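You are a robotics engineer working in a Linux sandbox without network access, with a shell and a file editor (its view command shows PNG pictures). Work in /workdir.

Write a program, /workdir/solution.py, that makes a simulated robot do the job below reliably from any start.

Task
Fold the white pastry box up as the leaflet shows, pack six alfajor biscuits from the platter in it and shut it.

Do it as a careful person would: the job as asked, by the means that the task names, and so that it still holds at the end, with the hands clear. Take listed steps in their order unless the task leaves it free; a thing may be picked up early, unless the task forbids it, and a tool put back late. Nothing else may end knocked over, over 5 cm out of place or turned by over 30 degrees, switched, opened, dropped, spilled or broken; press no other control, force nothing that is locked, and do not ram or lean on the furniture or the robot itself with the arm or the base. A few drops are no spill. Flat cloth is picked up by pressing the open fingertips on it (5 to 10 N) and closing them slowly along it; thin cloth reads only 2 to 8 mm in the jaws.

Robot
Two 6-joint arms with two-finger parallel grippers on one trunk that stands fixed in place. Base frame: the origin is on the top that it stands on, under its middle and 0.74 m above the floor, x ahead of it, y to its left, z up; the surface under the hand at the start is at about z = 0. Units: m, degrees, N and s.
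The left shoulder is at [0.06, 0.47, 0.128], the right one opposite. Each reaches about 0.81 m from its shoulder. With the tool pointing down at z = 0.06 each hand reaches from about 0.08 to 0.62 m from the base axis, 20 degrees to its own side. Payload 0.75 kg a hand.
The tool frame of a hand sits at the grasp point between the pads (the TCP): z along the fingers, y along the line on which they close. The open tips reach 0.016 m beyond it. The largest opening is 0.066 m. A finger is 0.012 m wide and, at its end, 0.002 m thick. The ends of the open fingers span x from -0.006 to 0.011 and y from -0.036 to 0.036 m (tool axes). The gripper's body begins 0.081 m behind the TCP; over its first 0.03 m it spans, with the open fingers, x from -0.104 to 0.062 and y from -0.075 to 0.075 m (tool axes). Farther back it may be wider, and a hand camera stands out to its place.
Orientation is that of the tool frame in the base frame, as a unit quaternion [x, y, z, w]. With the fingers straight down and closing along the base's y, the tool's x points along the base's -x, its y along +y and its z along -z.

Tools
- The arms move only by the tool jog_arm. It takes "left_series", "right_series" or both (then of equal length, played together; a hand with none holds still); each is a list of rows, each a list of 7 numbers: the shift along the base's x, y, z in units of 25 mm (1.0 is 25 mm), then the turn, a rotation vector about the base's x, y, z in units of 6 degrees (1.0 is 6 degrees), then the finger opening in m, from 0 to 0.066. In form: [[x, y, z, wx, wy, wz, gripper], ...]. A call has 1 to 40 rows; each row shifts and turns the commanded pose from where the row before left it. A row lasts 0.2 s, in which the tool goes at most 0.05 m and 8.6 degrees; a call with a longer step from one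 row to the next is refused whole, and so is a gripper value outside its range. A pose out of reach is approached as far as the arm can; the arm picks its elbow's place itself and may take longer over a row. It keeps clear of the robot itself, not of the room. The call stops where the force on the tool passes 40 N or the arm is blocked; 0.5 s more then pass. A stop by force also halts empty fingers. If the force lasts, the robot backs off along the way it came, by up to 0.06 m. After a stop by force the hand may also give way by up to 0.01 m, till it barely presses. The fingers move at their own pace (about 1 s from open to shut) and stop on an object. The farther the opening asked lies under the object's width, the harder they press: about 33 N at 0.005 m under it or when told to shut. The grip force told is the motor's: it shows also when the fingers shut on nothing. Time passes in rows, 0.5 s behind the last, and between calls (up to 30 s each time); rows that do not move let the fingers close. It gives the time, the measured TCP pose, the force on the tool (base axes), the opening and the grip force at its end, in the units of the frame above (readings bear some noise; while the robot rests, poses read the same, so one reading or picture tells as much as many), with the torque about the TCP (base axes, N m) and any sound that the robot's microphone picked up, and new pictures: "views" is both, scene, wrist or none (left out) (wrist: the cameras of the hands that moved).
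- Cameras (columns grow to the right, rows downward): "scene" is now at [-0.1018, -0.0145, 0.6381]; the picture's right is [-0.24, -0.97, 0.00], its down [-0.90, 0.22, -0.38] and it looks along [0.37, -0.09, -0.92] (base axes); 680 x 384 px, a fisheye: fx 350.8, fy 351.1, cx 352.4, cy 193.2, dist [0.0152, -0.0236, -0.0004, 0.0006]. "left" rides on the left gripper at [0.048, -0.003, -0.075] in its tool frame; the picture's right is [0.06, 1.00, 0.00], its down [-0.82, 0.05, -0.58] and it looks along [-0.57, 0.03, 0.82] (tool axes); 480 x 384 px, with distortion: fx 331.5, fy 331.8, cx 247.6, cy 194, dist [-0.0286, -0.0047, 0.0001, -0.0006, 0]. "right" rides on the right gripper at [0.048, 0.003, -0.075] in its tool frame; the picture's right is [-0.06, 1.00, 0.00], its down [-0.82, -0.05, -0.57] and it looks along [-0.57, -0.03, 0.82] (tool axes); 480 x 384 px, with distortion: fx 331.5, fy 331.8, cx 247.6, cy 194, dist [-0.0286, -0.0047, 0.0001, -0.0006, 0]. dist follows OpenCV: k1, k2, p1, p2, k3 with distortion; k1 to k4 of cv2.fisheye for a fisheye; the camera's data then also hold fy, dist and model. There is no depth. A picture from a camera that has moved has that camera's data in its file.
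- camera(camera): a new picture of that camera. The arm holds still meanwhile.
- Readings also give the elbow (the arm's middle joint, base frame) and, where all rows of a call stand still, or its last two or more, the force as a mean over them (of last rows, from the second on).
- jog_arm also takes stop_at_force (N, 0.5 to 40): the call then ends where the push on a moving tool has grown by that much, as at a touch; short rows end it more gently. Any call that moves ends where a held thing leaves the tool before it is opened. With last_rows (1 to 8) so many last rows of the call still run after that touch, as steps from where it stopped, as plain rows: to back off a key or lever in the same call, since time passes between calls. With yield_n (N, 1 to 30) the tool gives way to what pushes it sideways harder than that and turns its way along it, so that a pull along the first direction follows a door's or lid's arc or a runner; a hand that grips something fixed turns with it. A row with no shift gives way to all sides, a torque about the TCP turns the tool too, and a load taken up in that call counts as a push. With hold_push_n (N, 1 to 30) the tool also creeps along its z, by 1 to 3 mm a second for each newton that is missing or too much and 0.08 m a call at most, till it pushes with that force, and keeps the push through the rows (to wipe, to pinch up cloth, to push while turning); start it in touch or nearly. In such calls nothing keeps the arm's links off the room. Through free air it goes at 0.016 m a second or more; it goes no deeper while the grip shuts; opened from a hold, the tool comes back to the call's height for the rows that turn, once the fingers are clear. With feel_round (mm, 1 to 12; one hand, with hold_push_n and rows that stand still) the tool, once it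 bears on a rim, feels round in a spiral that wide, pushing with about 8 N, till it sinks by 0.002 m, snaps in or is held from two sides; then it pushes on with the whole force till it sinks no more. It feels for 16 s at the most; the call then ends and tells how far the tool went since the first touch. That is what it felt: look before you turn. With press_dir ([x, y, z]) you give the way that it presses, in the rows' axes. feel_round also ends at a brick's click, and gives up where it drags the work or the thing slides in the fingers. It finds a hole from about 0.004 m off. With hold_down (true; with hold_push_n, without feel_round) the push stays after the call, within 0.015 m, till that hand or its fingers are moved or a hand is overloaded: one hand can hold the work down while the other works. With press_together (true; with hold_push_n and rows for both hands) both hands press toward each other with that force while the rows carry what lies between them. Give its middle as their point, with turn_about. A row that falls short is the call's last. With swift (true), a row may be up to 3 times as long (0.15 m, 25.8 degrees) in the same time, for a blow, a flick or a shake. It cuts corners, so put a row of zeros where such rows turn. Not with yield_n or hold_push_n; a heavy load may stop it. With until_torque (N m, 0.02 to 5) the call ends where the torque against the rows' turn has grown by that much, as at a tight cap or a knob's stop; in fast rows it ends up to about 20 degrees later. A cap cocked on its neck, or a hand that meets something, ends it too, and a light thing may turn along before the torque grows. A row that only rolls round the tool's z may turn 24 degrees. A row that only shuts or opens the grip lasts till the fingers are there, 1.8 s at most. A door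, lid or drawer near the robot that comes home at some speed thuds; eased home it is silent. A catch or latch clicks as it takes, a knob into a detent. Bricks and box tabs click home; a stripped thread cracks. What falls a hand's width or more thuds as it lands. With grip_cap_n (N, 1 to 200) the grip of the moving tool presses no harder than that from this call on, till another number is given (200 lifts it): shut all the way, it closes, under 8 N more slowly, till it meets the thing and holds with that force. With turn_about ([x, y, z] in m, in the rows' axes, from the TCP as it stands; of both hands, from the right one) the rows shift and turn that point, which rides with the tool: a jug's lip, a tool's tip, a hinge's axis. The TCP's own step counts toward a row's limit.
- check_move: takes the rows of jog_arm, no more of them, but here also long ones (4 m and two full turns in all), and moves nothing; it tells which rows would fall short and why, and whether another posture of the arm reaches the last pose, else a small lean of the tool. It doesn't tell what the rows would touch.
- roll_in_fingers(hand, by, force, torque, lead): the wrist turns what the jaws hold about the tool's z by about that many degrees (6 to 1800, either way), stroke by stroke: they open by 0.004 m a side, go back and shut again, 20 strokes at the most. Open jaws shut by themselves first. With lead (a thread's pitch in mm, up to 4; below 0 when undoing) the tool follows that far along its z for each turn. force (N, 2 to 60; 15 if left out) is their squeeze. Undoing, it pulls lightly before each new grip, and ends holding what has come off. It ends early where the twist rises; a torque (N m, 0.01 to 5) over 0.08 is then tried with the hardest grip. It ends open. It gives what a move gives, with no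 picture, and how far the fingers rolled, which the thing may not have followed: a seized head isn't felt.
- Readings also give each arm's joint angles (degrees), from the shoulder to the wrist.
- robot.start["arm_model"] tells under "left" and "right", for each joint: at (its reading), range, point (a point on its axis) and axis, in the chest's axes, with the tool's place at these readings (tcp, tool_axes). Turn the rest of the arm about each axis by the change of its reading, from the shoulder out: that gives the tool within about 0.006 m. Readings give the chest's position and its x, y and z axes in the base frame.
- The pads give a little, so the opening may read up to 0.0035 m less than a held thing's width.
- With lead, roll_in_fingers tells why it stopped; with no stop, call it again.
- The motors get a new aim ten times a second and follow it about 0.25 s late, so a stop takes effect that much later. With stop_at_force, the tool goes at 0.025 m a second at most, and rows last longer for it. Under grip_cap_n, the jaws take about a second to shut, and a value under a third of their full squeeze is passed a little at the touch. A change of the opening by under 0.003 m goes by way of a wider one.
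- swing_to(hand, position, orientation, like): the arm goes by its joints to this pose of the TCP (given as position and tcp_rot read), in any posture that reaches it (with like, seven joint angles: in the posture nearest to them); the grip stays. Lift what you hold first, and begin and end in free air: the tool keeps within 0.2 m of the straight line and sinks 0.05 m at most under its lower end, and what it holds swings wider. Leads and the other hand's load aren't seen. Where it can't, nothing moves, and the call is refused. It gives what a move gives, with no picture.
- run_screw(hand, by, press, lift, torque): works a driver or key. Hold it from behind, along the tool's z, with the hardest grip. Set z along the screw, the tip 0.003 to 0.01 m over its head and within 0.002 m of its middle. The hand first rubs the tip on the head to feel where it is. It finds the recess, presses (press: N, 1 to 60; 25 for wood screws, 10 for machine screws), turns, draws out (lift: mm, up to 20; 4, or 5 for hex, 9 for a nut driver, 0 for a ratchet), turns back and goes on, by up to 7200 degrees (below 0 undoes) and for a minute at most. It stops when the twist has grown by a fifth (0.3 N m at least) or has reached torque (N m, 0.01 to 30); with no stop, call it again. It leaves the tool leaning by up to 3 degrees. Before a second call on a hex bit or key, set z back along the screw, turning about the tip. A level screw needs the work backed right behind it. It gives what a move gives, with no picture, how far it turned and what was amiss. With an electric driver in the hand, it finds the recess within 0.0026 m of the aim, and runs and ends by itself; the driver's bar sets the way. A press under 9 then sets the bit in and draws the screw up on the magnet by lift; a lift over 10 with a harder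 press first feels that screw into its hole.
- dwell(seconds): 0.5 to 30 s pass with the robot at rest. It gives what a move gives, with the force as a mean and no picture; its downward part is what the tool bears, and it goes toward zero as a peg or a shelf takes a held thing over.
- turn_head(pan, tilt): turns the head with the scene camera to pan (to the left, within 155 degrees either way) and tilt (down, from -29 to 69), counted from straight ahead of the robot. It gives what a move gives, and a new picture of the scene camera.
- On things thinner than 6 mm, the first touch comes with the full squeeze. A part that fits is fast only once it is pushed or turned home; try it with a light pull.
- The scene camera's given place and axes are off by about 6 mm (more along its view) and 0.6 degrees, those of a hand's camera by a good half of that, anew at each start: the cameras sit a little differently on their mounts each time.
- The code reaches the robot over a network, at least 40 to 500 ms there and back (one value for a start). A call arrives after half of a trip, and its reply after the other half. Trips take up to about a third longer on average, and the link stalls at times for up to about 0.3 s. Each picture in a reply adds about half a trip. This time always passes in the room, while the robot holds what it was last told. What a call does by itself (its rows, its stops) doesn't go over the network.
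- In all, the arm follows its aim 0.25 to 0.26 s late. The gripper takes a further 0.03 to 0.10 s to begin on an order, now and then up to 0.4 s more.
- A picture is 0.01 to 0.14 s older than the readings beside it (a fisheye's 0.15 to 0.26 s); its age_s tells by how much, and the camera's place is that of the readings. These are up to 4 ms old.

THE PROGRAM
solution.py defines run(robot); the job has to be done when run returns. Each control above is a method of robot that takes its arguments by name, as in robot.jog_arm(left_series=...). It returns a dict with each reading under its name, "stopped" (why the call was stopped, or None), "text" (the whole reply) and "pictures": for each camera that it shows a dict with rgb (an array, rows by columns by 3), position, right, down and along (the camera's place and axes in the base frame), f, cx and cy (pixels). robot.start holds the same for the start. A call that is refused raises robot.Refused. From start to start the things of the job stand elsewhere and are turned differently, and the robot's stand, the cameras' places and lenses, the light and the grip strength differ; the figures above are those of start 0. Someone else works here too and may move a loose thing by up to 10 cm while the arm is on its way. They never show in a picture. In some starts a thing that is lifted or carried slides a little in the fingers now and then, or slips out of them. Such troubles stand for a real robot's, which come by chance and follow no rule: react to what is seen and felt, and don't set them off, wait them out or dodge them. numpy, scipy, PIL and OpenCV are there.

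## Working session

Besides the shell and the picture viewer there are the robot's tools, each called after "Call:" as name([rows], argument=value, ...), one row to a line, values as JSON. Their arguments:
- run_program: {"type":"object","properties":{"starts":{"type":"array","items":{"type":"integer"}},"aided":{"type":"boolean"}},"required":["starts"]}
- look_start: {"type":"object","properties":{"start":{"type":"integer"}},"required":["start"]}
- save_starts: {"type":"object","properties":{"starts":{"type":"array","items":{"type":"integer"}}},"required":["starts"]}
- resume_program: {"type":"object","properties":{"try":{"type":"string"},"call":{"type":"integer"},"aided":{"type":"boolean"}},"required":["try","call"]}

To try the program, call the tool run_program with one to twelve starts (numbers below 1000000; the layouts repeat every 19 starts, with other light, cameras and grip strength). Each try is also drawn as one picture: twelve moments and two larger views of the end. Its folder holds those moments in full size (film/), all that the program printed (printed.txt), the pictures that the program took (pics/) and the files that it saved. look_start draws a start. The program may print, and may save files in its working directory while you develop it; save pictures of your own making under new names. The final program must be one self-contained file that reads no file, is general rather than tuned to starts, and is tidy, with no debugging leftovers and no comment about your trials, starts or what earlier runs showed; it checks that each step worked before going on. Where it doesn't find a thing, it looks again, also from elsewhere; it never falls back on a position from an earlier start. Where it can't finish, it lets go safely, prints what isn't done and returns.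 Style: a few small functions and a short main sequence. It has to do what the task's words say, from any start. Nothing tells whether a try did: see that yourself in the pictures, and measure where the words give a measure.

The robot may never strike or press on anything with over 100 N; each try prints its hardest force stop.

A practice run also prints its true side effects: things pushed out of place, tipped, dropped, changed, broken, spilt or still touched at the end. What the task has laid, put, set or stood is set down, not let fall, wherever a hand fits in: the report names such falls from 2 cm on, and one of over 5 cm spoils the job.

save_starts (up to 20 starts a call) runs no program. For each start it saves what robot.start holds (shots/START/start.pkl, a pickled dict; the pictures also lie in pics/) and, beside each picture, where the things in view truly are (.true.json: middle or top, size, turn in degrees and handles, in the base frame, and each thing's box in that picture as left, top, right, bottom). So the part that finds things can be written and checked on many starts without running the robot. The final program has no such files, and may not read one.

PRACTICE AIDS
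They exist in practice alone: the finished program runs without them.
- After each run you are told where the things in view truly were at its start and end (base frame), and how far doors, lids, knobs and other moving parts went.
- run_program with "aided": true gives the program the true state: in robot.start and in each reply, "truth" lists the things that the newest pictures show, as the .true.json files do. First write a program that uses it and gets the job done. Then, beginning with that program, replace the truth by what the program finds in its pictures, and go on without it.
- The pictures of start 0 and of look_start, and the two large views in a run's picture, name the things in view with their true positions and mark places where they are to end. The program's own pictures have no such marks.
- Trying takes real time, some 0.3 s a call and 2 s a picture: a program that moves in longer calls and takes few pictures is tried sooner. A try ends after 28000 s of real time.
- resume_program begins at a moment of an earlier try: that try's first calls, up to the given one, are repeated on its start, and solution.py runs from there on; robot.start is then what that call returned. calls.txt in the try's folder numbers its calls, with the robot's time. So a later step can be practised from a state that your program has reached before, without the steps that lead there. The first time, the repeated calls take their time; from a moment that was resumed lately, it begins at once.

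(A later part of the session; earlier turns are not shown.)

```bash
cd /workdir; cat src/e_prep.py src/f_fold.py
```

```text
# ---------------------------------------------------------------- getting ready

FIRST_PLACE = np.array([186, -140, 180.])      # x, y, yaw of the box while its far side is folded
FAR_LIMIT = 392                                # the box is kept nearer than this, on the table and off the leaflet

# Views of the flat blank: spot for the front hand and for the back hand, distance, and the arguments of Box.tool.
SURVEY = [((40, -60), (40, 80), 290, (0, 1), 10, (0, 1), (1, 0)),
          ((0, -40), (0, 60), 330, (0, 1), 5, (1, 0), (0, 1)),
          ((-40, -60), (-40, 100), 290, (0, 1), 10, (0, 1), (-1, 0)),
          ((-90, -120), (-80, 200), 180, (0, 1), 10, (0, 1), (-1, 0)),
          ((-90, -100), (-90, 10), 210, (0, 1), 38, (0, 1), (-1, 0)),
          ((-95, 90), (-95, -90), 240, (0, 1), 30, (1, 0), (0, 1)),
          ((-95, -90), (-95, 100), 190, (-1, 0), 20, (1, 0), (0, 1)),
          ((80, -90), (80, 100), 190, (1, 0), 20, (1, 0), (0, 1)),
          ((80, -120), (80, 125), 180, (0, 1), 10, (0, 1), (1, 0))]
ZERO_SPREAD = np.radians([.7, .6, .7, 2, 2, 3])
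MOUNT_SPREAD = np.array([3.3, 2, 3.3, *np.radians([.35] * 3)])
HEAD_SPREAD = np.array([5, 5, 8, *np.radians([.5] * 3)])


def begin(robot):
    """Clears the view, finds the platter's side and the flat blank."""
    rig = Rig(robot, robot.start)
    rig.park(*rig.arms)
    robot.turn_head(pan=0, tilt=64)
    rig.find_box()
    x, y, yaw = rig.box.pose
    if np.median(find_biscuits(rig.scene)[:5, 1]) < y:
        rig = Rig(robot, rig.reply, flip=-1)
        rig.box.pose[:] = x, -y, 180 - yaw
        rig.park(*rig.arms)
        rig.find_box()
    return rig


def survey(rig, arm, count):
    """Pictures of the blank from one hand, and their mean, in which only the fingers stay sharp."""
    nominal, way, views = Box(FIRST_PLACE), np.array([1, arm.side]), []
    for *spots, distance, toward, lean, closing, camera in SURVEY[:count]:
        axes = nominal.tool(toward * way, lean, closing, camera * way)
        views.append(rig.look_at(arm, nominal.at(*spots[arm is rig.back], 0), distance, axes))
    rig.park(arm)
    fingers = copy(views[0])
    fingers.blue = np.mean([view.blue for view in views], 0)
    return views, fingers


def align_roughly(box, arm, views, fingers):
    """First guesses for a hand camera's place on its mount and for the arm's zero errors."""
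    seek(arm.mount[:3], MOUNT_SPREAD[:3],
         lambda width: fingers.contrast(FINGER_RIMS, INTO_FINGERS * (.6 + 1.5 * width), fingers.on_mount()))
    for reach in (10, 6, 4, 3):
        solve([(arm.mount, 0, MOUNT_SPREAD)], [finger_misses(fingers, reach)], reach / 3)
    edges = [(view, *visible_edges(box, view)[:2]) for view in views[:3]]
    seek(arm.zero, ZERO_SPREAD,
         lambda width: sum(view.contrast(points[::2], across[::2] * (2 + 8 * width)) for view, points, across in edges))


def calibrate(rig, count):
    """Fits the cameras' places and the joints' zero errors to so many pictures a hand of the flat blank."""
    box = rig.box
    for _ in range(3):
        views, hands, unknowns = [rig.scene], [], [(box.pose, box.pose.copy(), [10, 10, 4]), (rig.head, 0, HEAD_SPREAD)]
        for arm in rig.arms:
            own, fingers = survey(rig, arm, count)
            align_roughly(box, arm, own, fingers)
            views, hands = views + own, hands + [fingers]
            unknowns += [(arm.zero, 0, ZERO_SPREAD), (arm.mount, 0, MOUNT_SPREAD)]
            for reach in (14, 10, 7, 5, 3, 3, 2):
                solve(unknowns, [edge_misses(box, view, reach) for view in views]
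                      + [finger_misses(view, 3, weight=3 * count) for view in hands], reach / 3)
            arm.rezero()
        share = [edge_share(box, view, 3) for view in views[1:]]
        pose = box.pose.copy()
        rig.find_box()
        if min(np.mean(share[:count]), np.mean(share[count:])) > .6 and size(box.pose - pose) < 2:
            return
    raise Trouble('the hand cameras do not agree on where the blank lies')


def platter_edge(view):
    """How near to the box's side of the table the platter comes."""
    biscuits = find_biscuits(view)[:6]
    biscuits = biscuits[biscuits[:, 3] > .6 * biscuits[0, 3], :2]
    centre, (width, length), angle = cv2.minAreaRect(np.float32(biscuits))
    return cv2.boxPoints((centre, (width + 76, length + 76), angle))[:, 1].min()


def clear_of(edge, box, pose):
    """The nearest pose with this yaw in which the box keeps off the platter and the far limit."""
    reach = ((box.rims()[0] - box.at(0, 0, 0)) @ box.axes @ yawed(pose[2]).T).max(0)
    return np.minimum(pose, [FAR_LIMIT - reach[0], edge - 12 - reach[1], np.inf])


def drag(rig, poses, spots):
    """Presses the box with both hands at these spots of it and slides it through the poses."""
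    def place(arm, pose):
        return Box(pose).at(*spots[arm], CARD)
    box, way = rig.box, [rig.box.pose.copy(), *poses]
    axes = {arm: Box(FIRST_PLACE).tool((0, arm.side), 22, (0, 1), (-1, 0)) for arm in rig.arms}
    rig.together({arm: rig.travel(arm, place(arm, box.pose) + 10 * UP, axes[arm], 0) for arm in rig.arms},
                 step=35, swing=8, free=True)
    rig.together({arm: [Aim(place(arm, box.pose), rows=2), Aim(force=-12 * UP)] for arm in rig.arms})
    rig.together({arm: [Aim(place(arm, pose), force=-12 * UP + 6 * unit(place(arm, pose) - place(arm, last) + 1e-6),
                            rows=max(size(place(a, pose) - place(a, last)) for a in rig.arms) // 12 + 1)
                        for last, pose in zip(way, way[1:])] for arm in rig.arms}, step=12)
    box.pose[:] = way[-1]


def press_spots(box, poses):
    """Where the hands press to slide the box through the poses: far apart, and where the arms have room."""
    def cramp(spot, side):
        places = tracks[spot]
        span = size(places - [60, 470 * side])
        return np.maximum(0, [140 - places[:, 0], places[:, 0] - 330, span - 610, 200 - span]).sum(0).max()

    def merit(pair):
        apart = tracks[pair[0]] - tracks[pair[1]]
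        return (min(size(apart[0]), 260) + 2 * min(apart[:, 1].min(), 120)
                - 4 * cramp(pair[0], 1) - 4 * cramp(pair[1], -1))
    spots = [(0, -6), (0, 160), (0, 215)]
    if not any(box.angle.values()):
        spots += [(s * x, y) for s in (-1, 1) for x, y in ((55, -145), (55, -92), (115, -88), (117, 0), (115, 90), (60, 165))]
    tracks = {spot: np.array([Box(pose).at(*spot, 0)[:2] for pose in [box.pose, *poses]]) for spot in spots}
    return max(permutations(spots, 2), key=merit)


def bring_box(rig, goal):
    """Slides the box to the goal, stroke by stroke, unless it is there."""
    box = rig.box
    for stroke in range(9):
        edge = platter_edge(rig.scene)
        box.pose[2] = goal[2] + wrap(box.pose[2] - goal[2])
        miss = clear_of(edge, box, goal) - box.pose
        if abs(miss[0]) < 7 + stroke and abs(miss[1]) < 10 + stroke and abs(miss[2]) < 4 + stroke / 2:
            return
        swing = np.clip(1.15 * miss[2], -45, 45)
        poses = [clear_of(edge, box, [*goal[:2], box.pose[2] + t * swing]) for t in np.linspace(0, 1, 6)]
        rig.attempt(drag, poses, dict(zip(rig.arms, press_spots(box, poses))))
    raise Trouble('the box does not slide to the working place')


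# ---------------------------------------------------------------- folding the tray

SIDES = {'far': -1, 'near': 1}


def hold(rig, arm, spot, axes, opening=0, force=20):
    """Presses the box on the table at a spot of it."""
    rig.over(arm, rig.box.at(*spot, CARD + 7), axes, opening, height=68)
    rig.go(arm, Aim(rig.box.at(*spot, CARD), rows=2), Aim(force=-force * UP))


def peel(rig, name, length, push, lift=4, top=26, along=5, lean=12, opening=66, camera=(0, -1)):
    """Pushes on the edge of a flat panel with one fingertip and raises it till it stays a little off the table."""
    def at(radius, height):
        return hinge + radius * out + (height - CARD / 2) * up + opening / 2 * across
    arm, holder, held = rig.back, rig.front, rig.front.force
    hinge, out, up = rig.box.hinge(name, along)
    inward = -(out @ rig.box.axes)[:2]
    axes = rig.box.tool(inward, lean, inward, camera)
    across = axes[:, 1] * np.sign(-axes[:, 1] @ out)
    rig.over(arm, at(length + 7, 7), axes, opening)
    rig.go(arm, Aim(at(length + 5, 0), force=-3 * up, rows=2), Aim(at(length, 0), force=-3 * up, rows=2))
    rig.together({arm: [Aim(force=-push * out - 8 * up, rows=4)], holder: [Aim(force=held + push / 2 * out, rows=4)]})
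    rig.go(arm, *[Aim(at(length * cos(a), length * sin(a)),
                      force=(lift * cos(a) - push * sin(a)) * up - (push * cos(a) + lift * sin(a)) * out)
                  for a in np.linspace(0, top, 5)[1:]])
    rig.together({arm: [Aim(rows=4), Aim(at(length + 10, length * sin(top)))], holder: [Aim(force=held, rows=4)]})


def behind(hinge, angle, radius, axes, force=0, gap=0, rows=1):
    """The aim that has the shut fingertips behind a panel when it stands at this angle."""
    point, out, up = hinge
    normal = up * cos(angle) - out * sin(angle)
    back = CARD / 2 + gap + abs(normal @ axes[:, :2]) @ [5.75, 2]
    return Aim(point + radius * (out * cos(angle) + up * sin(angle)) - back * normal, axes, 0, force * normal, rows)


def bend(rig, name, length, axes, top, along=0, slow=1):
    """Gets under a raised panel and folds it to the top angle, of which it keeps about half."""
    arm, hinge = rig.back, rig.box.hinge(name, along)
    point, out, up = hinge
    rig.over(arm, point + (length + 10) * out + 5 * up, axes, 0)
    rig.go(arm, Aim(point + (length + 6) * out - up, force=-2 * up, rows=2),
           Aim(point + (length - 4) * out - up, force=-2 * up - 3 * out, rows=2))
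    rig.go(arm, *[behind(hinge, a, length - min(9, 2 + a / 3), axes, 6) for a in range(15, 91, 15)])
    rig.go(arm, *[behind(hinge, a, length - 9, axes, np.interp(a, [130, 150, 175], [6, 12, 16]), rows=slow if a > 130 else 1)
                  for a in np.arange(top, 90, -6)[::-1]])
    rig.go(arm, *[behind(hinge, a, length - 12, axes, gap=3) for a in np.linspace(top, .45 * top, 8)[1:]])
    rig.box.angle[name] = .547 * min(top, 172) - 4.4


def fold_side(rig, effort, side):
    box, sign, name = rig.box, SIDES[side], side + ' side'
    hold(rig, rig.front, (-44 * sign, -15), box.tool((0, 1), 25, (1, 0), (0, 1)), opening=30)
    if box.angle[name] < 10:
        peel(rig, name, 50.4, 18 + 2 * effort)
    bend(rig, name, 50.4, box.tool((-sign, 0), 20, (1, 0), (0, -1)), 158, along=35, slow=4)
    box.angle.update({side + ' front ear': -35, side + ' back ear': -35})


def fold_ear(rig, effort, side, end):
    def axes(angle):
        lean = [-sign * np.interp(angle, [-40, 20, 45, 110], [0, 17, 17, 0]),
                np.interp(angle, [-40, 45], [20, 25]) if end == 'front'
                else -np.interp(angle, [-40, 45, 90, 140], [3, 15, 15, 3])]
        return box.tool(lean, size(lean), (0, 1), (-1 if end == 'front' else -sign, 0))

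    def at(angle, posture, **options):
        hinge = box.hinge(name, sign * np.interp(angle, [-40, 20, 90], [3, -12, -9]))
        return behind(hinge, angle, np.interp(angle, [-40, 30], [40, 49]), axes(posture), **options)
    box, sign, name, top = rig.box, SIDES[side], f'{side} {end} ear', 168
    arm, holder = rig.arms if end == 'front' else rig.arms[::-1]
    y, lean = (22, 17) if end == 'front' else (-40, 33)
    hold(rig, holder, (-50 * sign, y), box.tool((.4 * sign, holder.side), lean, (0, 1), (-sign, 0)), force=16)
    rig.over(arm, *at(-80, -80)[:3])
    rig.go(arm, *[at(a, a, force=2) for a in np.linspace(-60, 60, 9)])
    rig.go(arm, *[at(a, a, force=2) for a in np.linspace(60, top, 9)[1:]])
    rig.go(arm, *[at(a, 180, gap=3) for a in np.linspace(top, 80, 6)[1:]])
    box.angle[name] = .547 * top - 4.4


def square_sides(rig, effort):
    """Pushes both sides upright again; folding the ears has spread them."""
    box = rig.box
    work = {rig.back: (box.hinge('far side'), box.tool((1, 0), 9, (0, 1), (-1, 0))),
            rig.front: (box.hinge('near side'), box.tool((-1, 1.5), 20, (0, 1), (-1, 0)))}
    for arm, (hinge, axes) in work.items():
        rig.over(arm, *behind(hinge, 62, 42, axes, gap=11)[:3])
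    rig.together({arm: [behind(hinge, a, 38, axes, 2) for a in (70, 78, 86, 93, 93)] for arm, (hinge, axes) in work.items()})
    rig.together({arm: [behind(hinge, a, 38, axes, gap=2) for a in (88, 80, 70)] for arm, (hinge, axes) in work.items()})
    box.angle.update({'far side': 87, 'near side': 87})


def front_finger(box, along, tip, lean, opening, force=(0, 0), rows=1):
    """The aim that has the lower fingertip at a point (outward, up) from the front wall's hinge."""
    hinge, *plane = box.hinge('front wall', along)
    return Aim(hinge + (tip + opening / 2 * heading(180 - lean)) @ plane, box.tool((0, 1), lean, (0, 1), (1, 0)),
               opening, np.asarray(force) @ plane, rows)


def curl_front(rig, push):
    """Pushes on the end of the front strip till it curls up at its creases, and raises it."""
    def finger(tip, lean=12, opening=66, **options):
        return front_finger(rig.box, -15, np.array(tip), lean, opening, **options)

    def curled(wall, bend, push, lift, rows=1):
        end = wall + 2 * bend
        return finger(50 * heading(wall) + 6.9 * heading(wall + bend) + 46.1 * heading(end) - [0, CARD / 2],
                      force=lift * heading(end + 90) - push * heading(end), rows=rows)
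    arm = rig.front
    rig.over(arm, *finger((110, 5.5))[:3])
    rig.go(arm, *[finger((r, -1.5), force=(0, -3), rows=2) for r in (108, 103)], curled(0, 0, push, -8, rows=4))
    rig.go(arm, *[curled(min(8, a), a, push * min(1, 20 / a), 4) for a in (4, 8, 13, 18, 23, 28, 34)])
    rig.go(arm, finger((100, 53.5), rows=3), finger((114, 28.5), 20), finger((110, 4.5), 25, rows=3))
    rig.go(arm, finger((90, 5.5), 25, rows=3),
           *[finger(r * heading(a), 25, opening, force=3 * heading(a + 90)) for a, r, opening in
             ((8, 82, 66), (14, 78, 66), (22, 76, 66), (32, 76, 60), (44, 76, 52), (56, 76, 44), (68, 76, 36), (80, 76, 36))])
    rig.go(arm, *[finger(r * heading(a), 25, 36) for a, r in ((65, 78), (50, 84), (42, 100), (42, 125))])
    rig.box.angle.update({'front wall': 30, 'wall top': 15, 'inner wall': 15})


def roll_front(rig):
    """One finger keeps the front wall up while the other rolls the inner wall over the ears and down."""
    def at(wall, over, opening, lean, force, radius, rows=1):
        normal, closing = heading(wall + over + 90), heading(180 - lean)
        tip = (50 * heading(wall) + 6.9 * heading(wall + over / 2) + radius * heading(wall + over)
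               - normal * (CARD / 2 + 2 * max(0, normal @ closing)))
        opening = (CARD / 2 - tip[0]) / cos(lean) if opening is None else opening
        push = force * normal if over <= 90 else (-2, force * normal[1] - 2)
        return front_finger(rig.box, 15, tip - opening * closing, lean, opening, push, rows)
    arm, (_, out, up) = rig.front, rig.box.hinge('front wall')
    rig.go(arm, at(45, 0, 0, 25, 0, 70, rows=4), at(18, 0, 0, 25, 0, 58), free=True)
    rig.go(arm, *[at(a, 0, 0, 25, 3, r) for a, r in ((22, 35), (30, 22), (42, 22), (54, 22), (66, 24), (78, 28), (90, 30))])
    rig.go(arm, at(90, 0, 52, 25, 3, 30, rows=5))
    rig.go(arm, *[at(90, over, 56, 25, 7, 36) for over in range(10, 91, 10)])
    for over, lean, force in ((105, 22, 10), (120, 18, 14), (135, 14, 17), (150, 10, 20), (165, 6, 24), (180, 3, 0)):
        rig.go(arm, at(90, over, None, lean, force, 39, rows=2))
    rig.go(arm, Aim(opening=3, force=-2 * out - 2 * up, rows=3))
    rig.go(arm, Aim(opening=30, rows=4))
    rig.box.angle.update({'front wall': 90, 'wall top': 80, 'inner wall': 99})


def press_front(rig, effort):
    """Presses the front wall down till its tabs click into the floor."""
    box, arm = rig.box, rig.front
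    rig.over(arm, box.at(0, -61, 66), box.tool((0, 1), 12, (1, 0), (0, 1)), 0)
    rig.go(arm, Aim(box.at(0, -61, 54), rows=3), Aim(force=-12 * UP, rows=3))
    rig.go(arm, Aim(force=-(24 + 3 * effort) * UP, rows=3))


def fold_front(rig, effort):
    hold(rig, rig.back, (-42, 8), rig.box.tool((.4, -1), 25, (0, 1), (-1, 0)))
    curl_front(rig, 14 + 2 * effort)
    roll_front(rig)
    press_front(rig, effort)
```

```bash
cd /workdir; cat src/g_lid.py src/h_pack.py; cat dev/x2.py dev/wrap.py
```

```text
# ---------------------------------------------------------------- the lid

def fold_wing(rig, effort, side):
    box, sign, name = rig.box, SIDES[side], side + ' wing'
    hold(rig, rig.front, (-20 * sign, 165), box.tool((0, 1), 35, (1, 0), (0, 1)), opening=24, force=22)
    if box.angle[name] < 10:
        peel(rig, name, 41.7, 18 + 2 * effort, lift=5, top=28, along=10.5)
    bend(rig, name, 41.7, box.tool((-sign, 0), 20, (1, 0), (0, -1)), 176, along=25.5)


def upright(box, lean, way=-1):
    """Tool axes that lean and close in the box's lengthwise plane, pointing to its front (-1) or its back (1)."""
    return box.tool((0, way), lean, (0, 1), (-1, 0))


def fold_flap(rig, effort):
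    box = rig.box
    hold(rig, rig.front, (0, 155), upright(box, 31, 1), force=26)
    if box.angle['flap'] < 10:
        peel(rig, 'flap', 42, 20 + 3 * effort, lift=3, top=36, along=0, lean=14, opening=30, camera=(-1, 0))
    bend(rig, 'flap', 42, upright(box, 30), 98)


def lid_point(wall, lid, length=122.5):
    """The point (y, z) so far along the lid, for these angles of the back wall and the lid."""
    return [66.8, CARD / 2] + 50 * heading(wall) + length * heading(wall + lid)


def lift_lid(rig):
    """Lifts the lid by its flap, so that it stays far enough off the table for a finger."""
    def grip(wall, lid, flap, opening=0, out=0, rows=1):
        tip = lid_point(wall, lid) + (20 + out) * heading(wall + lid + flap)
        return Aim(box.at(0, *tip), upright(box, 90 - wall - lid - flap), opening, rows=rows)
    box, arm, flap = rig.box, rig.back, rig.box.angle['flap']
    rig.over(arm, *grip(0, 0, flap, 26, out=30)[:3])
    rig.go(arm, grip(0, 0, flap, 26))
    rig.go(arm, grip(0, 0, flap, rows=4))
    for quarter in np.linspace(0, 1, 13)[1:].reshape(4, 3):
        rig.go(arm, *[grip(46 * t, 18 * t, flap - 8 * t) for t in quarter], step=15)
    rig.go(arm, *[grip(21 + 25 * t, 6 + 12 * t, flap - 8 * t) for t in (.8, .6, .4, .2, 0)])
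    rig.go(arm, grip(21, 6, flap, 26, rows=3), grip(21, 6, flap, 26, out=32))
    box.angle.update({'back wall': 21, 'lid': 6})


def raise_back(rig, effort):
    """Pushes the back wall upright from under the lid; let go, it comes about half way back."""
    def at(wall, lid, lean, force=0, gap=0):
        face = max(107 - lean, wall + lid)
        normal = heading(face + 90)
        tip = lid_point(wall, lid) - 59 * heading(face) - (3.5 + gap) * normal
        return Aim(box.at(0, *tip), upright(box, lean), 0, box.axes @ [0, *force * normal])
    box, arm = rig.box, rig.back
    hold(rig, rig.front, (0, -6), upright(box, 25, 1), force=22)
    if box.angle['back wall'] < 15:
        lift_lid(rig)
    wall, lid = box.angle['back wall'], box.angle['lid']
    rig.over(arm, box.at(0, 235, 135), upright(box, 30), 0, height=135)
    rig.go(arm, Aim(box.at(0, 262, 75), upright(box, 53)), at(wall, lid, 53, gap=18), at(wall, lid, 53, gap=4))
    for stage in ((33, 6, 56, 2), (45, 9, 58, 2), (58, 10, 55, 3), (72, 11, 52, 4), (84, 12, 50, 5), (90, 12, 50, 6)):
        rig.go(arm, at(*stage), step=10)
    rig.go(arm, *[at(*stage, gap=2) for stage in ((75, 10, 50), (60, 7, 54), (45, 3, 58), (36, 0, 58))], step=15)
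    rig.go(arm, Aim(box.at(0, 225, 90), upright(box, 50)), Aim(box.at(0, 255, 110), upright(box, 25)))
    box.angle.update({'back wall': 41, 'lid': 3})


def push_lid(box, wall, lid, length, lean, force=0, gap=0, rows=1):
    """The aim that has the upper of the open fingers against the outside of the lid."""
    normal = heading(max(107 - lean, wall + lid) + 90)
    back = CARD / 2 + gap + 2 * (wall + lid + lean < 180)
    tip = lid_point(wall, lid, length) - back * normal + 33 * heading(-lean)
    return Aim(box.at(0, *tip), upright(box, lean), 66, box.axes @ [0, *force * normal], rows)


def straddle_lid(box, lid, force=2):
    """The aim that has one finger on the upright back wall and the other on the lid."""
    low, along = np.array([68.5, 42]), heading(90 + lid)
    start = lid_point(90, lid, 0) + CARD / 2 * heading(lid) - low
    span = start + along * (np.sqrt((start @ along)**2 + 66**2 - start @ start) - start @ along)
    return Aim(box.at(0, *low + span / 2), upright(box, np.degrees(np.arctan2(span[1], -span[0]))), 66,
               box.axes @ [0, *force * heading(180 + lid)], 2)


def press_flap(box, lid, flap, radius, force=0, gap=0):
    """The aim that has the fingertips on the outside of the flap while the back wall is upright."""
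    normal = heading(180 + lid + flap)
    tip = lid_point(90, lid) + radius * heading(90 + lid + flap) - (CARD + gap) * normal
    return Aim(box.at(0, *tip), box.tool((0, 1), 55, (1, 0), (0, 1)), 44, box.axes @ [0, *force * normal], 2)


def shut_lid(rig, effort):
    """The back hand swings the lid over while the front hand first holds the box and then tucks the flap in."""
    box, front, back = rig.box, rig.front, rig.back
    wall, lid, flap = (box.angle[name] for name in ('back wall', 'lid', 'flap'))
    rig.over(front, box.at(0, -60, 65), box.tool((0, 1), 45, (1, 0), (0, 1)), 44, height=80)
    rig.go(front, Aim(box.at(0, -60, 57), rows=2), Aim(force=-22 * UP))
    rig.over(back, box.at(0, 255, 110), upright(box, 25), 66, height=110)
    rig.go(back, Aim(box.at(0, 225, 80), upright(box, 50)), push_lid(box, wall, lid, 66, 59, gap=10, rows=4),
           push_lid(box, wall, lid, 62, 59))
    for stage in ((58, 8, 62, 59, 2), (72, 12, 62, 59, 3), (84, 16, 62, 56, 4), (90, 24, 61, 52, 4),
                  (90, 38, 61, 47, 3), (90, 48, 60, 42, 3)):
        rig.go(back, push_lid(box, *stage), step=10)
    rig.go(back, straddle_lid(box, 55))
    ready = press_flap(box, 55, flap, 32, gap=10)
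    rig.go(front, Aim(rows=2), Aim(box.at(0, -95, 70)), Aim(box.at(0, -100, 125), ready.axes), ready)
    for lid, *stage in ((55, flap, 32, 0), (55, 68, 31, 2), (55, 85, 29, 4), (58, 100, 27, 5), (64, 102, 26, 5),
                        (70, 102, 25, 5), (74, 100, 24, 5)):
        rig.together({front: [press_flap(box, lid, *stage)], back: [straddle_lid(box, lid)]})
    rig.go(front, Aim(front.planned()[0] + box.axes @ [0, -25, 12], rows=3))
    for lid in (80, 85, 91):
        rig.go(back, straddle_lid(box, lid, 5))
    rig.go(back, Aim(rows=3))
    box.angle.update({'back wall': 89, 'lid': 93, 'flap': 86})


# ---------------------------------------------------------------- packing

# Where each biscuit goes in the box, the way the fingers close there and how far the hand leans off the side wall.
BEDS = ((-54, 27, 0, 10), (54, 27, 0, -10), (-54, -23, 0, 10), (54, -23, 0, -10), (0, 27, 30, 0), (0, -23, 30, 0))


def pick(rig, biscuit):
    """Takes a biscuit up gently; tells whether it is held."""
    arm, axes = rig.front, Box(FIRST_PLACE).tool((1, 0), 0, (1, 0), (0, 1))
    rig.over(arm, np.array([*biscuit[:2], 46]), axes, 66, height=66)
    seen = find_biscuits(rig.view(arm), biscuit[:3], half=45, cell=.75)
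    if not len(seen) or size(seen[0, :2] - biscuit[:2]) > 25:
        return False
    rig.go(arm, Aim([*seen[0, :2], 36], opening=58, rows=2), Aim([*seen[0, :2], 14], rows=3), free=True)
    rig.go(arm, Aim(opening=0), Aim(rows=3), grip_cap_n=3.5)
    return 36 < arm.width < 45


def lay(rig, bed):
    """Sets the held biscuit down in its bed."""
    (x, y, yaw, lean), arm = bed, rig.front
    place, axes = rig.box.at(x, y, 9.5 + .3 * abs(lean)), rig.box.tool((-1, 0), lean, heading(yaw), (0, 1))
    rig.over(arm, place + 22 * UP, axes, 0, height=66)
    rig.go(arm, Aim(place, rows=4), free=True)
    rig.go(arm, Aim(opening=46), Aim(), Aim(place - 22 * axes[:, 2], rows=2), Aim(place - 56 * axes[:, 2]))


def pack(rig):
    biscuits = find_biscuits(rig.scene)[:6]
    for biscuit, bed in zip(biscuits[np.argsort(biscuits[:, 1])], BEDS):
        if pick(rig, biscuit):
            lay(rig, bed)
    rig.go(rig.front, Aim(opening=44), grip_cap_n=200)


TRAY_PLACE=np.array([224,-140,180.]); WING_PLACE=np.array([185,-22,180.]); LID_PLACE=np.array([235,-22,187.])
def step(rig,place,action,*args,name=None,low=0):
    box=rig.box
    for effort in range(2):
        if place is not None: bring_box(rig,place)
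        rig.heard=''; say('##',action.__name__,*args,effort)
        rig.attempt(action,effort,*args)
        if FAKE: return
        st=_truth(rig,_W.log[-1][2])[0]
        if action is not square_sides:
            c=(0,190,0) if action in(fold_wing,fold_flap) else (0,0,20)
            rig.look_at(rig.front,box.at(*c),340,box.tool((0,1),25 if c[1] else -25,(1,0),(0,1) if c[1] else (0,1))) if 0 else None
        say('##  end',rig.heard,' '.join(f'{_ab(n)}={st.get(n,0):.0f}' for n in PANELS if abs(st.get(n,0))>2))
        if not name: return
        for n in PANELS:
            if n in st and (n==name or (action is fold_side and n.startswith(args[0])) or action is fold_front and 'wall' in n): box.angle[n]=st[n]
        if st.get(name,box.angle[name])>low: return
    raise Trouble(name)
def run(robot):
    rig=begin(robot)
    def cal(n):
        calibrate(rig,n); say('## cal',*[_v(np.degrees(a.zero),1)+_v(a.mount[:3],1) for a in rig.arms],_v(rig.head[:3]))
    cal(3)
    bring_box(rig,FIRST_PLACE)
    cal(9)
    step(rig,FIRST_PLACE,fold_side,'far',name='far side',low=70)
    step(rig,TRAY_PLACE,fold_side,'near',name='near side',low=70)
    for end in ('back','front'):
        for side in SIDES: step(rig,TRAY_PLACE,fold_ear,side,end,name=f'{side} {end} ear',low=70)
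    step(rig,TRAY_PLACE,square_sides)
    step(rig,TRAY_PLACE,fold_front,name='inner wall',low=90)
    for side in SIDES: step(rig,WING_PLACE,fold_wing,side,name=side+' wing',low=75)
    step(rig,LID_PLACE,fold_flap,name='flap',low=30)
    step(rig,LID_PLACE,raise_back)
    say('## pack'); rig.attempt(pack)
    rig.look_at(rig.front,rig.box.at(0,0,20),300,rig.box.tool((0,1),0,(1,0),(0,1)))
    step(rig,None,shut_lid)

# ======== development harness ========
import os, sys, pickle, traceback
from scipy.spatial import cKDTree
np.set_printoptions(suppress=True,linewidth=250,precision=1)
FAKE='FAKE' in os.environ; _TXT=[]; _NOTES=[]
def say(*a): _TXT.append(' '.join(str(x) for x in a))
_v=lambda v,d=0:'('+' '.join(f'{x:.{d}f}' for x in v).replace('-0 ','0 ')+')'
def note(*a): _NOTES.append((len(_W.log)-1,*a))
def _bx(x,y,z,st=12):
    g=[np.linspace(a,b,max(2,int(abs(b-a)/st)+2)) for a,b in (x,y,z)]; P=np.stack(np.meshgrid(*g,indexing='ij'),-1).reshape(-1,3)
    return P[(np.isin(P[:,0],x))|(np.isin(P[:,1],y))|(np.isin(P[:,2],z))]
_BODY=np.vstack([_bx((-28,35),(-75,75),(-81,-111)),_bx((-30,30),(-36,36),(-111,-225)),_bx((-104,-28),(-22,22),(-81,-135)),_bx((38,62),(-10,10),(-66,-88))])
def _fing(g):
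    o=[]
    for z in np.linspace(16,-80,25):
        f=lambda *v:np.interp(-z,[-16,40,80],v)
        o+=[(x,s*(g/2+y),z) for s in(-1,1) for x in (f(-1.5,-12,-23),f(10,21,33)) for y in (f(0,4.5,9),f(2,18,30))]
    return np.array(o)
def _cloud(a,q,g):
    p,R,P,A=chain(a.side,q); t=np.linspace(0,1,16)[:,None]; d=unit(P[3]-P[2]); u=unit(np.cross(d,[0,0,1])); v=np.cross(d,u)
    arm=np.vstack([P[2]+(P[3]-P[2])*t+30*w for w in (u,-u,v,-v)])
    return np.vstack([_BODY@R.T+p,arm]),_fing(g)@R.T+p
_LIM=np.radians([[-175,175],[-104,70],[-88,88],[-175,175],[-105,126],[-175,175]])
def _check(G,paths,free):
    n=max(map(len,paths.values())); worst={}; fr=G.box.frames()
    def mark(k,v,lim,i):
        if v<lim and v<worst.get(k,(1e9,))[0]: worst[k]=(v,i)
    last={a:a.joints for a in G.arms}
    for i in range(n):
        C=[]
        for a in G.arms:
            if a in paths: p,R,g=paths[a][min(i,len(paths[a])-1)][:3]; q=joints_for(a.side,p-R@FINGERTIP,R)
            else: q,g=a.joints,a.opening
            b,f=_cloud(a,q,g); C.append(np.vstack([b,f])); k='F' if a.side>0 else 'K'
            if a not in paths: continue
            mark(k+' jump',-np.degrees(abs(q-last[a]).max()),-20,i); last[a]=q
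            mark(k+' reach',606-size(chain(a.side,q)[2][3]-[60,470*a.side,128]),20,i); mark(k+' q5',np.degrees(q[4]),15,i)
            m=np.degrees(np.minimum(q-_LIM[:,0],_LIM[:,1]-q)); mark(k+f' lim{m.argmin()+1}',m.min(),4,i)
            mark(k+' table',b[:,2].min(),20,i)
            mark(k+' pole',(np.hypot(b[:,0]+.16*b[:,2],b[:,1])-28).min(),15,i)
            mark(k+' base',min(np.hypot(b[:len(_BODY),0]-60,b[:len(_BODY),1]-470*a.side).min()-92,size(chain(a.side,q)[2][3]-[60,470*a.side,128])-190),15,i)
            if G.mirror[1,1]<0: c=C[-1]; mark(k+' leaflet',.8*(397+.29*(235+c[:,1])+.71*c[:,2]-c[:,0]+(c[:,1]<-290)*999).min(),12,i)
            for nm,(R,t) in fr.items():
                o=PANELS[nm][1]; lo,hi=[*o.min(0),0],[*o.max(0),3]
                l=(b-t)@R; mark(f'{k} {nm}',size(l-np.clip(l,lo,hi)).min(),10,i)
                if free and i>2 and R[2,2]<.99: l=(f-t)@R; mark(f'{k} finger {nm}',size(l-np.clip(l,lo,hi)).min(),4,i)
        mark('hands',cKDTree(C[0]).query(C[1])[0].min(),20,i)
    G.worst=worst
    if worst: say('   !!',', '.join(f'{k} {v:.0f}@{i}/{n}' for k,(v,i) in worst.items()))
_ab=lambda n:{'far wing':'FWg','near wing':'NWg'}.get(n) or ''.join(w[0] for w in n.split()).upper()
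def _truth(G,r,state={}):
    "true box pose and angles in the planning frame"
    T={x['name'][17:]:x for x in r.get('truth',[]) if x['name'].startswith('white pastry box')}; f=G.mirror[1,1]; old=dict(state)
    for n,x in T.items():
        n=n.replace('lid ','').replace('left','far' if f>0 else 'near').replace('right','near' if f>0 else 'far')
        if 'now' in x: state[n]=x['now']
    A=[];B=[]
    if '' in T: A.append(0); B.append(complex(*T['']['centre'][:2])); state['tilt']=T['']['tilt']
    for n,h in (('front wall',-66.5j),('back wall',66.8j),('left side',-89),('right side',89),('lid',116.8j),('lid flap',239.3j),('wall top',-116.5j)):
        if n in T and T[n]['pivot'][2]<.003: A.append(h); B.append(complex(*T[n]['pivot'][:2]))
    if len(A)>1:
        A=np.array(A); B=np.array(B)*1000; a=np.angle(((B-B.mean())*(A-A.mean()).conj()).sum()); c=B.mean()-A.mean()*np.exp(1j*a)
        state['pose']=np.array([c.real,c.imag*f,(np.degrees(a) if f>0 else 180-np.degrees(a))%360])
    news=' '.join(f'{_ab(n)}={v:.0f}' for n,v in state.items() if n!='pose' and round(v)!=round(old.get(n,0)))
    if 'pose' in state and abs(state['pose']-old.get('pose',0)).max()>1.2: news+=f" B{_v(state['pose'])}"
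    elif 'pose' in old: state['pose']=old['pose'] if len(A)<2 else state['pose']
    return state,news
def _caller():
    return '>'.join(f.name for f in traceback.extract_stack()[:-2] if f.name not in('run','go','together','main','attempt','step') and f.name[0] not in '<_')[-24:]
_play0=Rig.play
def _play(G,paths,free=False,**k):
    if FAKE: _check(G,paths,free)
    bad=''
    try: _play0(G,paths,free,**k)
    except Trouble as e: bad=str(e); raise
    finally:
        r=G.reply; s=f"{len(_W.log)-1} t{r['time']:.0f} {_caller()}"
        for a in paths:
            p=a.planned()[0]; s+=f" {'F' if a.side>0 else 'K'}{_v(p)} e{_v(a.measured()[0]-p,1)} f{_v(G.mirror@r[a.name+'_wrist_force'])} g{a.width:.0f}"
        say(s,bad,r.get('heard',''),'|',_truth(G,r)[1])
Rig.play=_play
_view0=Rig.view
def _view(G,arm=None):
    v=_view0(G,arm); st,news=_truth(G,_W.log[-1][2])
    note('view',arm.side if arm else 0,dict(flip=G.mirror[1,1],pose=G.box.pose.copy(),angle=dict(G.box.angle),head=G.head.copy(),zero=[a.zero.copy() for a in G.arms],mount=[a.mount.copy() for a in G.arms],truth=dict(st)))
    if news: say('   seen |',news)
    return v
Rig.view=_view
_find0=Rig.find_box
def _find(G,*a,**k):
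    old=G.box.pose.copy(); v=_find0(G,*a,**k); st=_truth(G,_W.log[-1][2])[0]; d=G.box.pose-st.get('pose',G.box.pose); d[2]=wrap(d[2])
    say(f'{len(_W.log)-1}    box',_v(G.box.pose),'moved',_v(G.box.pose-old,1),'err',_v(d,1),'share %.2f'%edge_share(G.box,G.scene)); return v
Rig.find_box=_find
class _Log:
    def __init__(s,robot):
        s._r=robot; s.start=robot.start; s.Refused=robot.Refused; s.log=[('start',{},robot.start)]
    def __getattr__(s,name):
        f=getattr(s._r,name)
        def g(**k):
            r=f(**k); s.log.append((name,k,r)); return r
        return g
def print(*a): say('PRINT',*a)
_run=run
def run(robot):
    w=globals()['_W']=_Log(robot)
    try: _run(w)
    except Exception: say(traceback.format_exc()[-400:])
    finally:
        def slim(r):
            r=dict(r); r.pop('text',None)
            if 'pictures' in r: r['pictures']={c:{**p,'rgb':cv2.imencode('.png',np.ascontiguousarray(p['rgb']))[1]} for c,p in r['pictures'].items()}
            return r
        if not FAKE: pickle.dump([(n,k,slim(r)) for n,k,r in w.log],open('log.pkl','wb')); pickle.dump(_NOTES,open('notes.pkl','wb'))
        open('log.txt','w').write('\n'.join(_TXT)+'\n')
```

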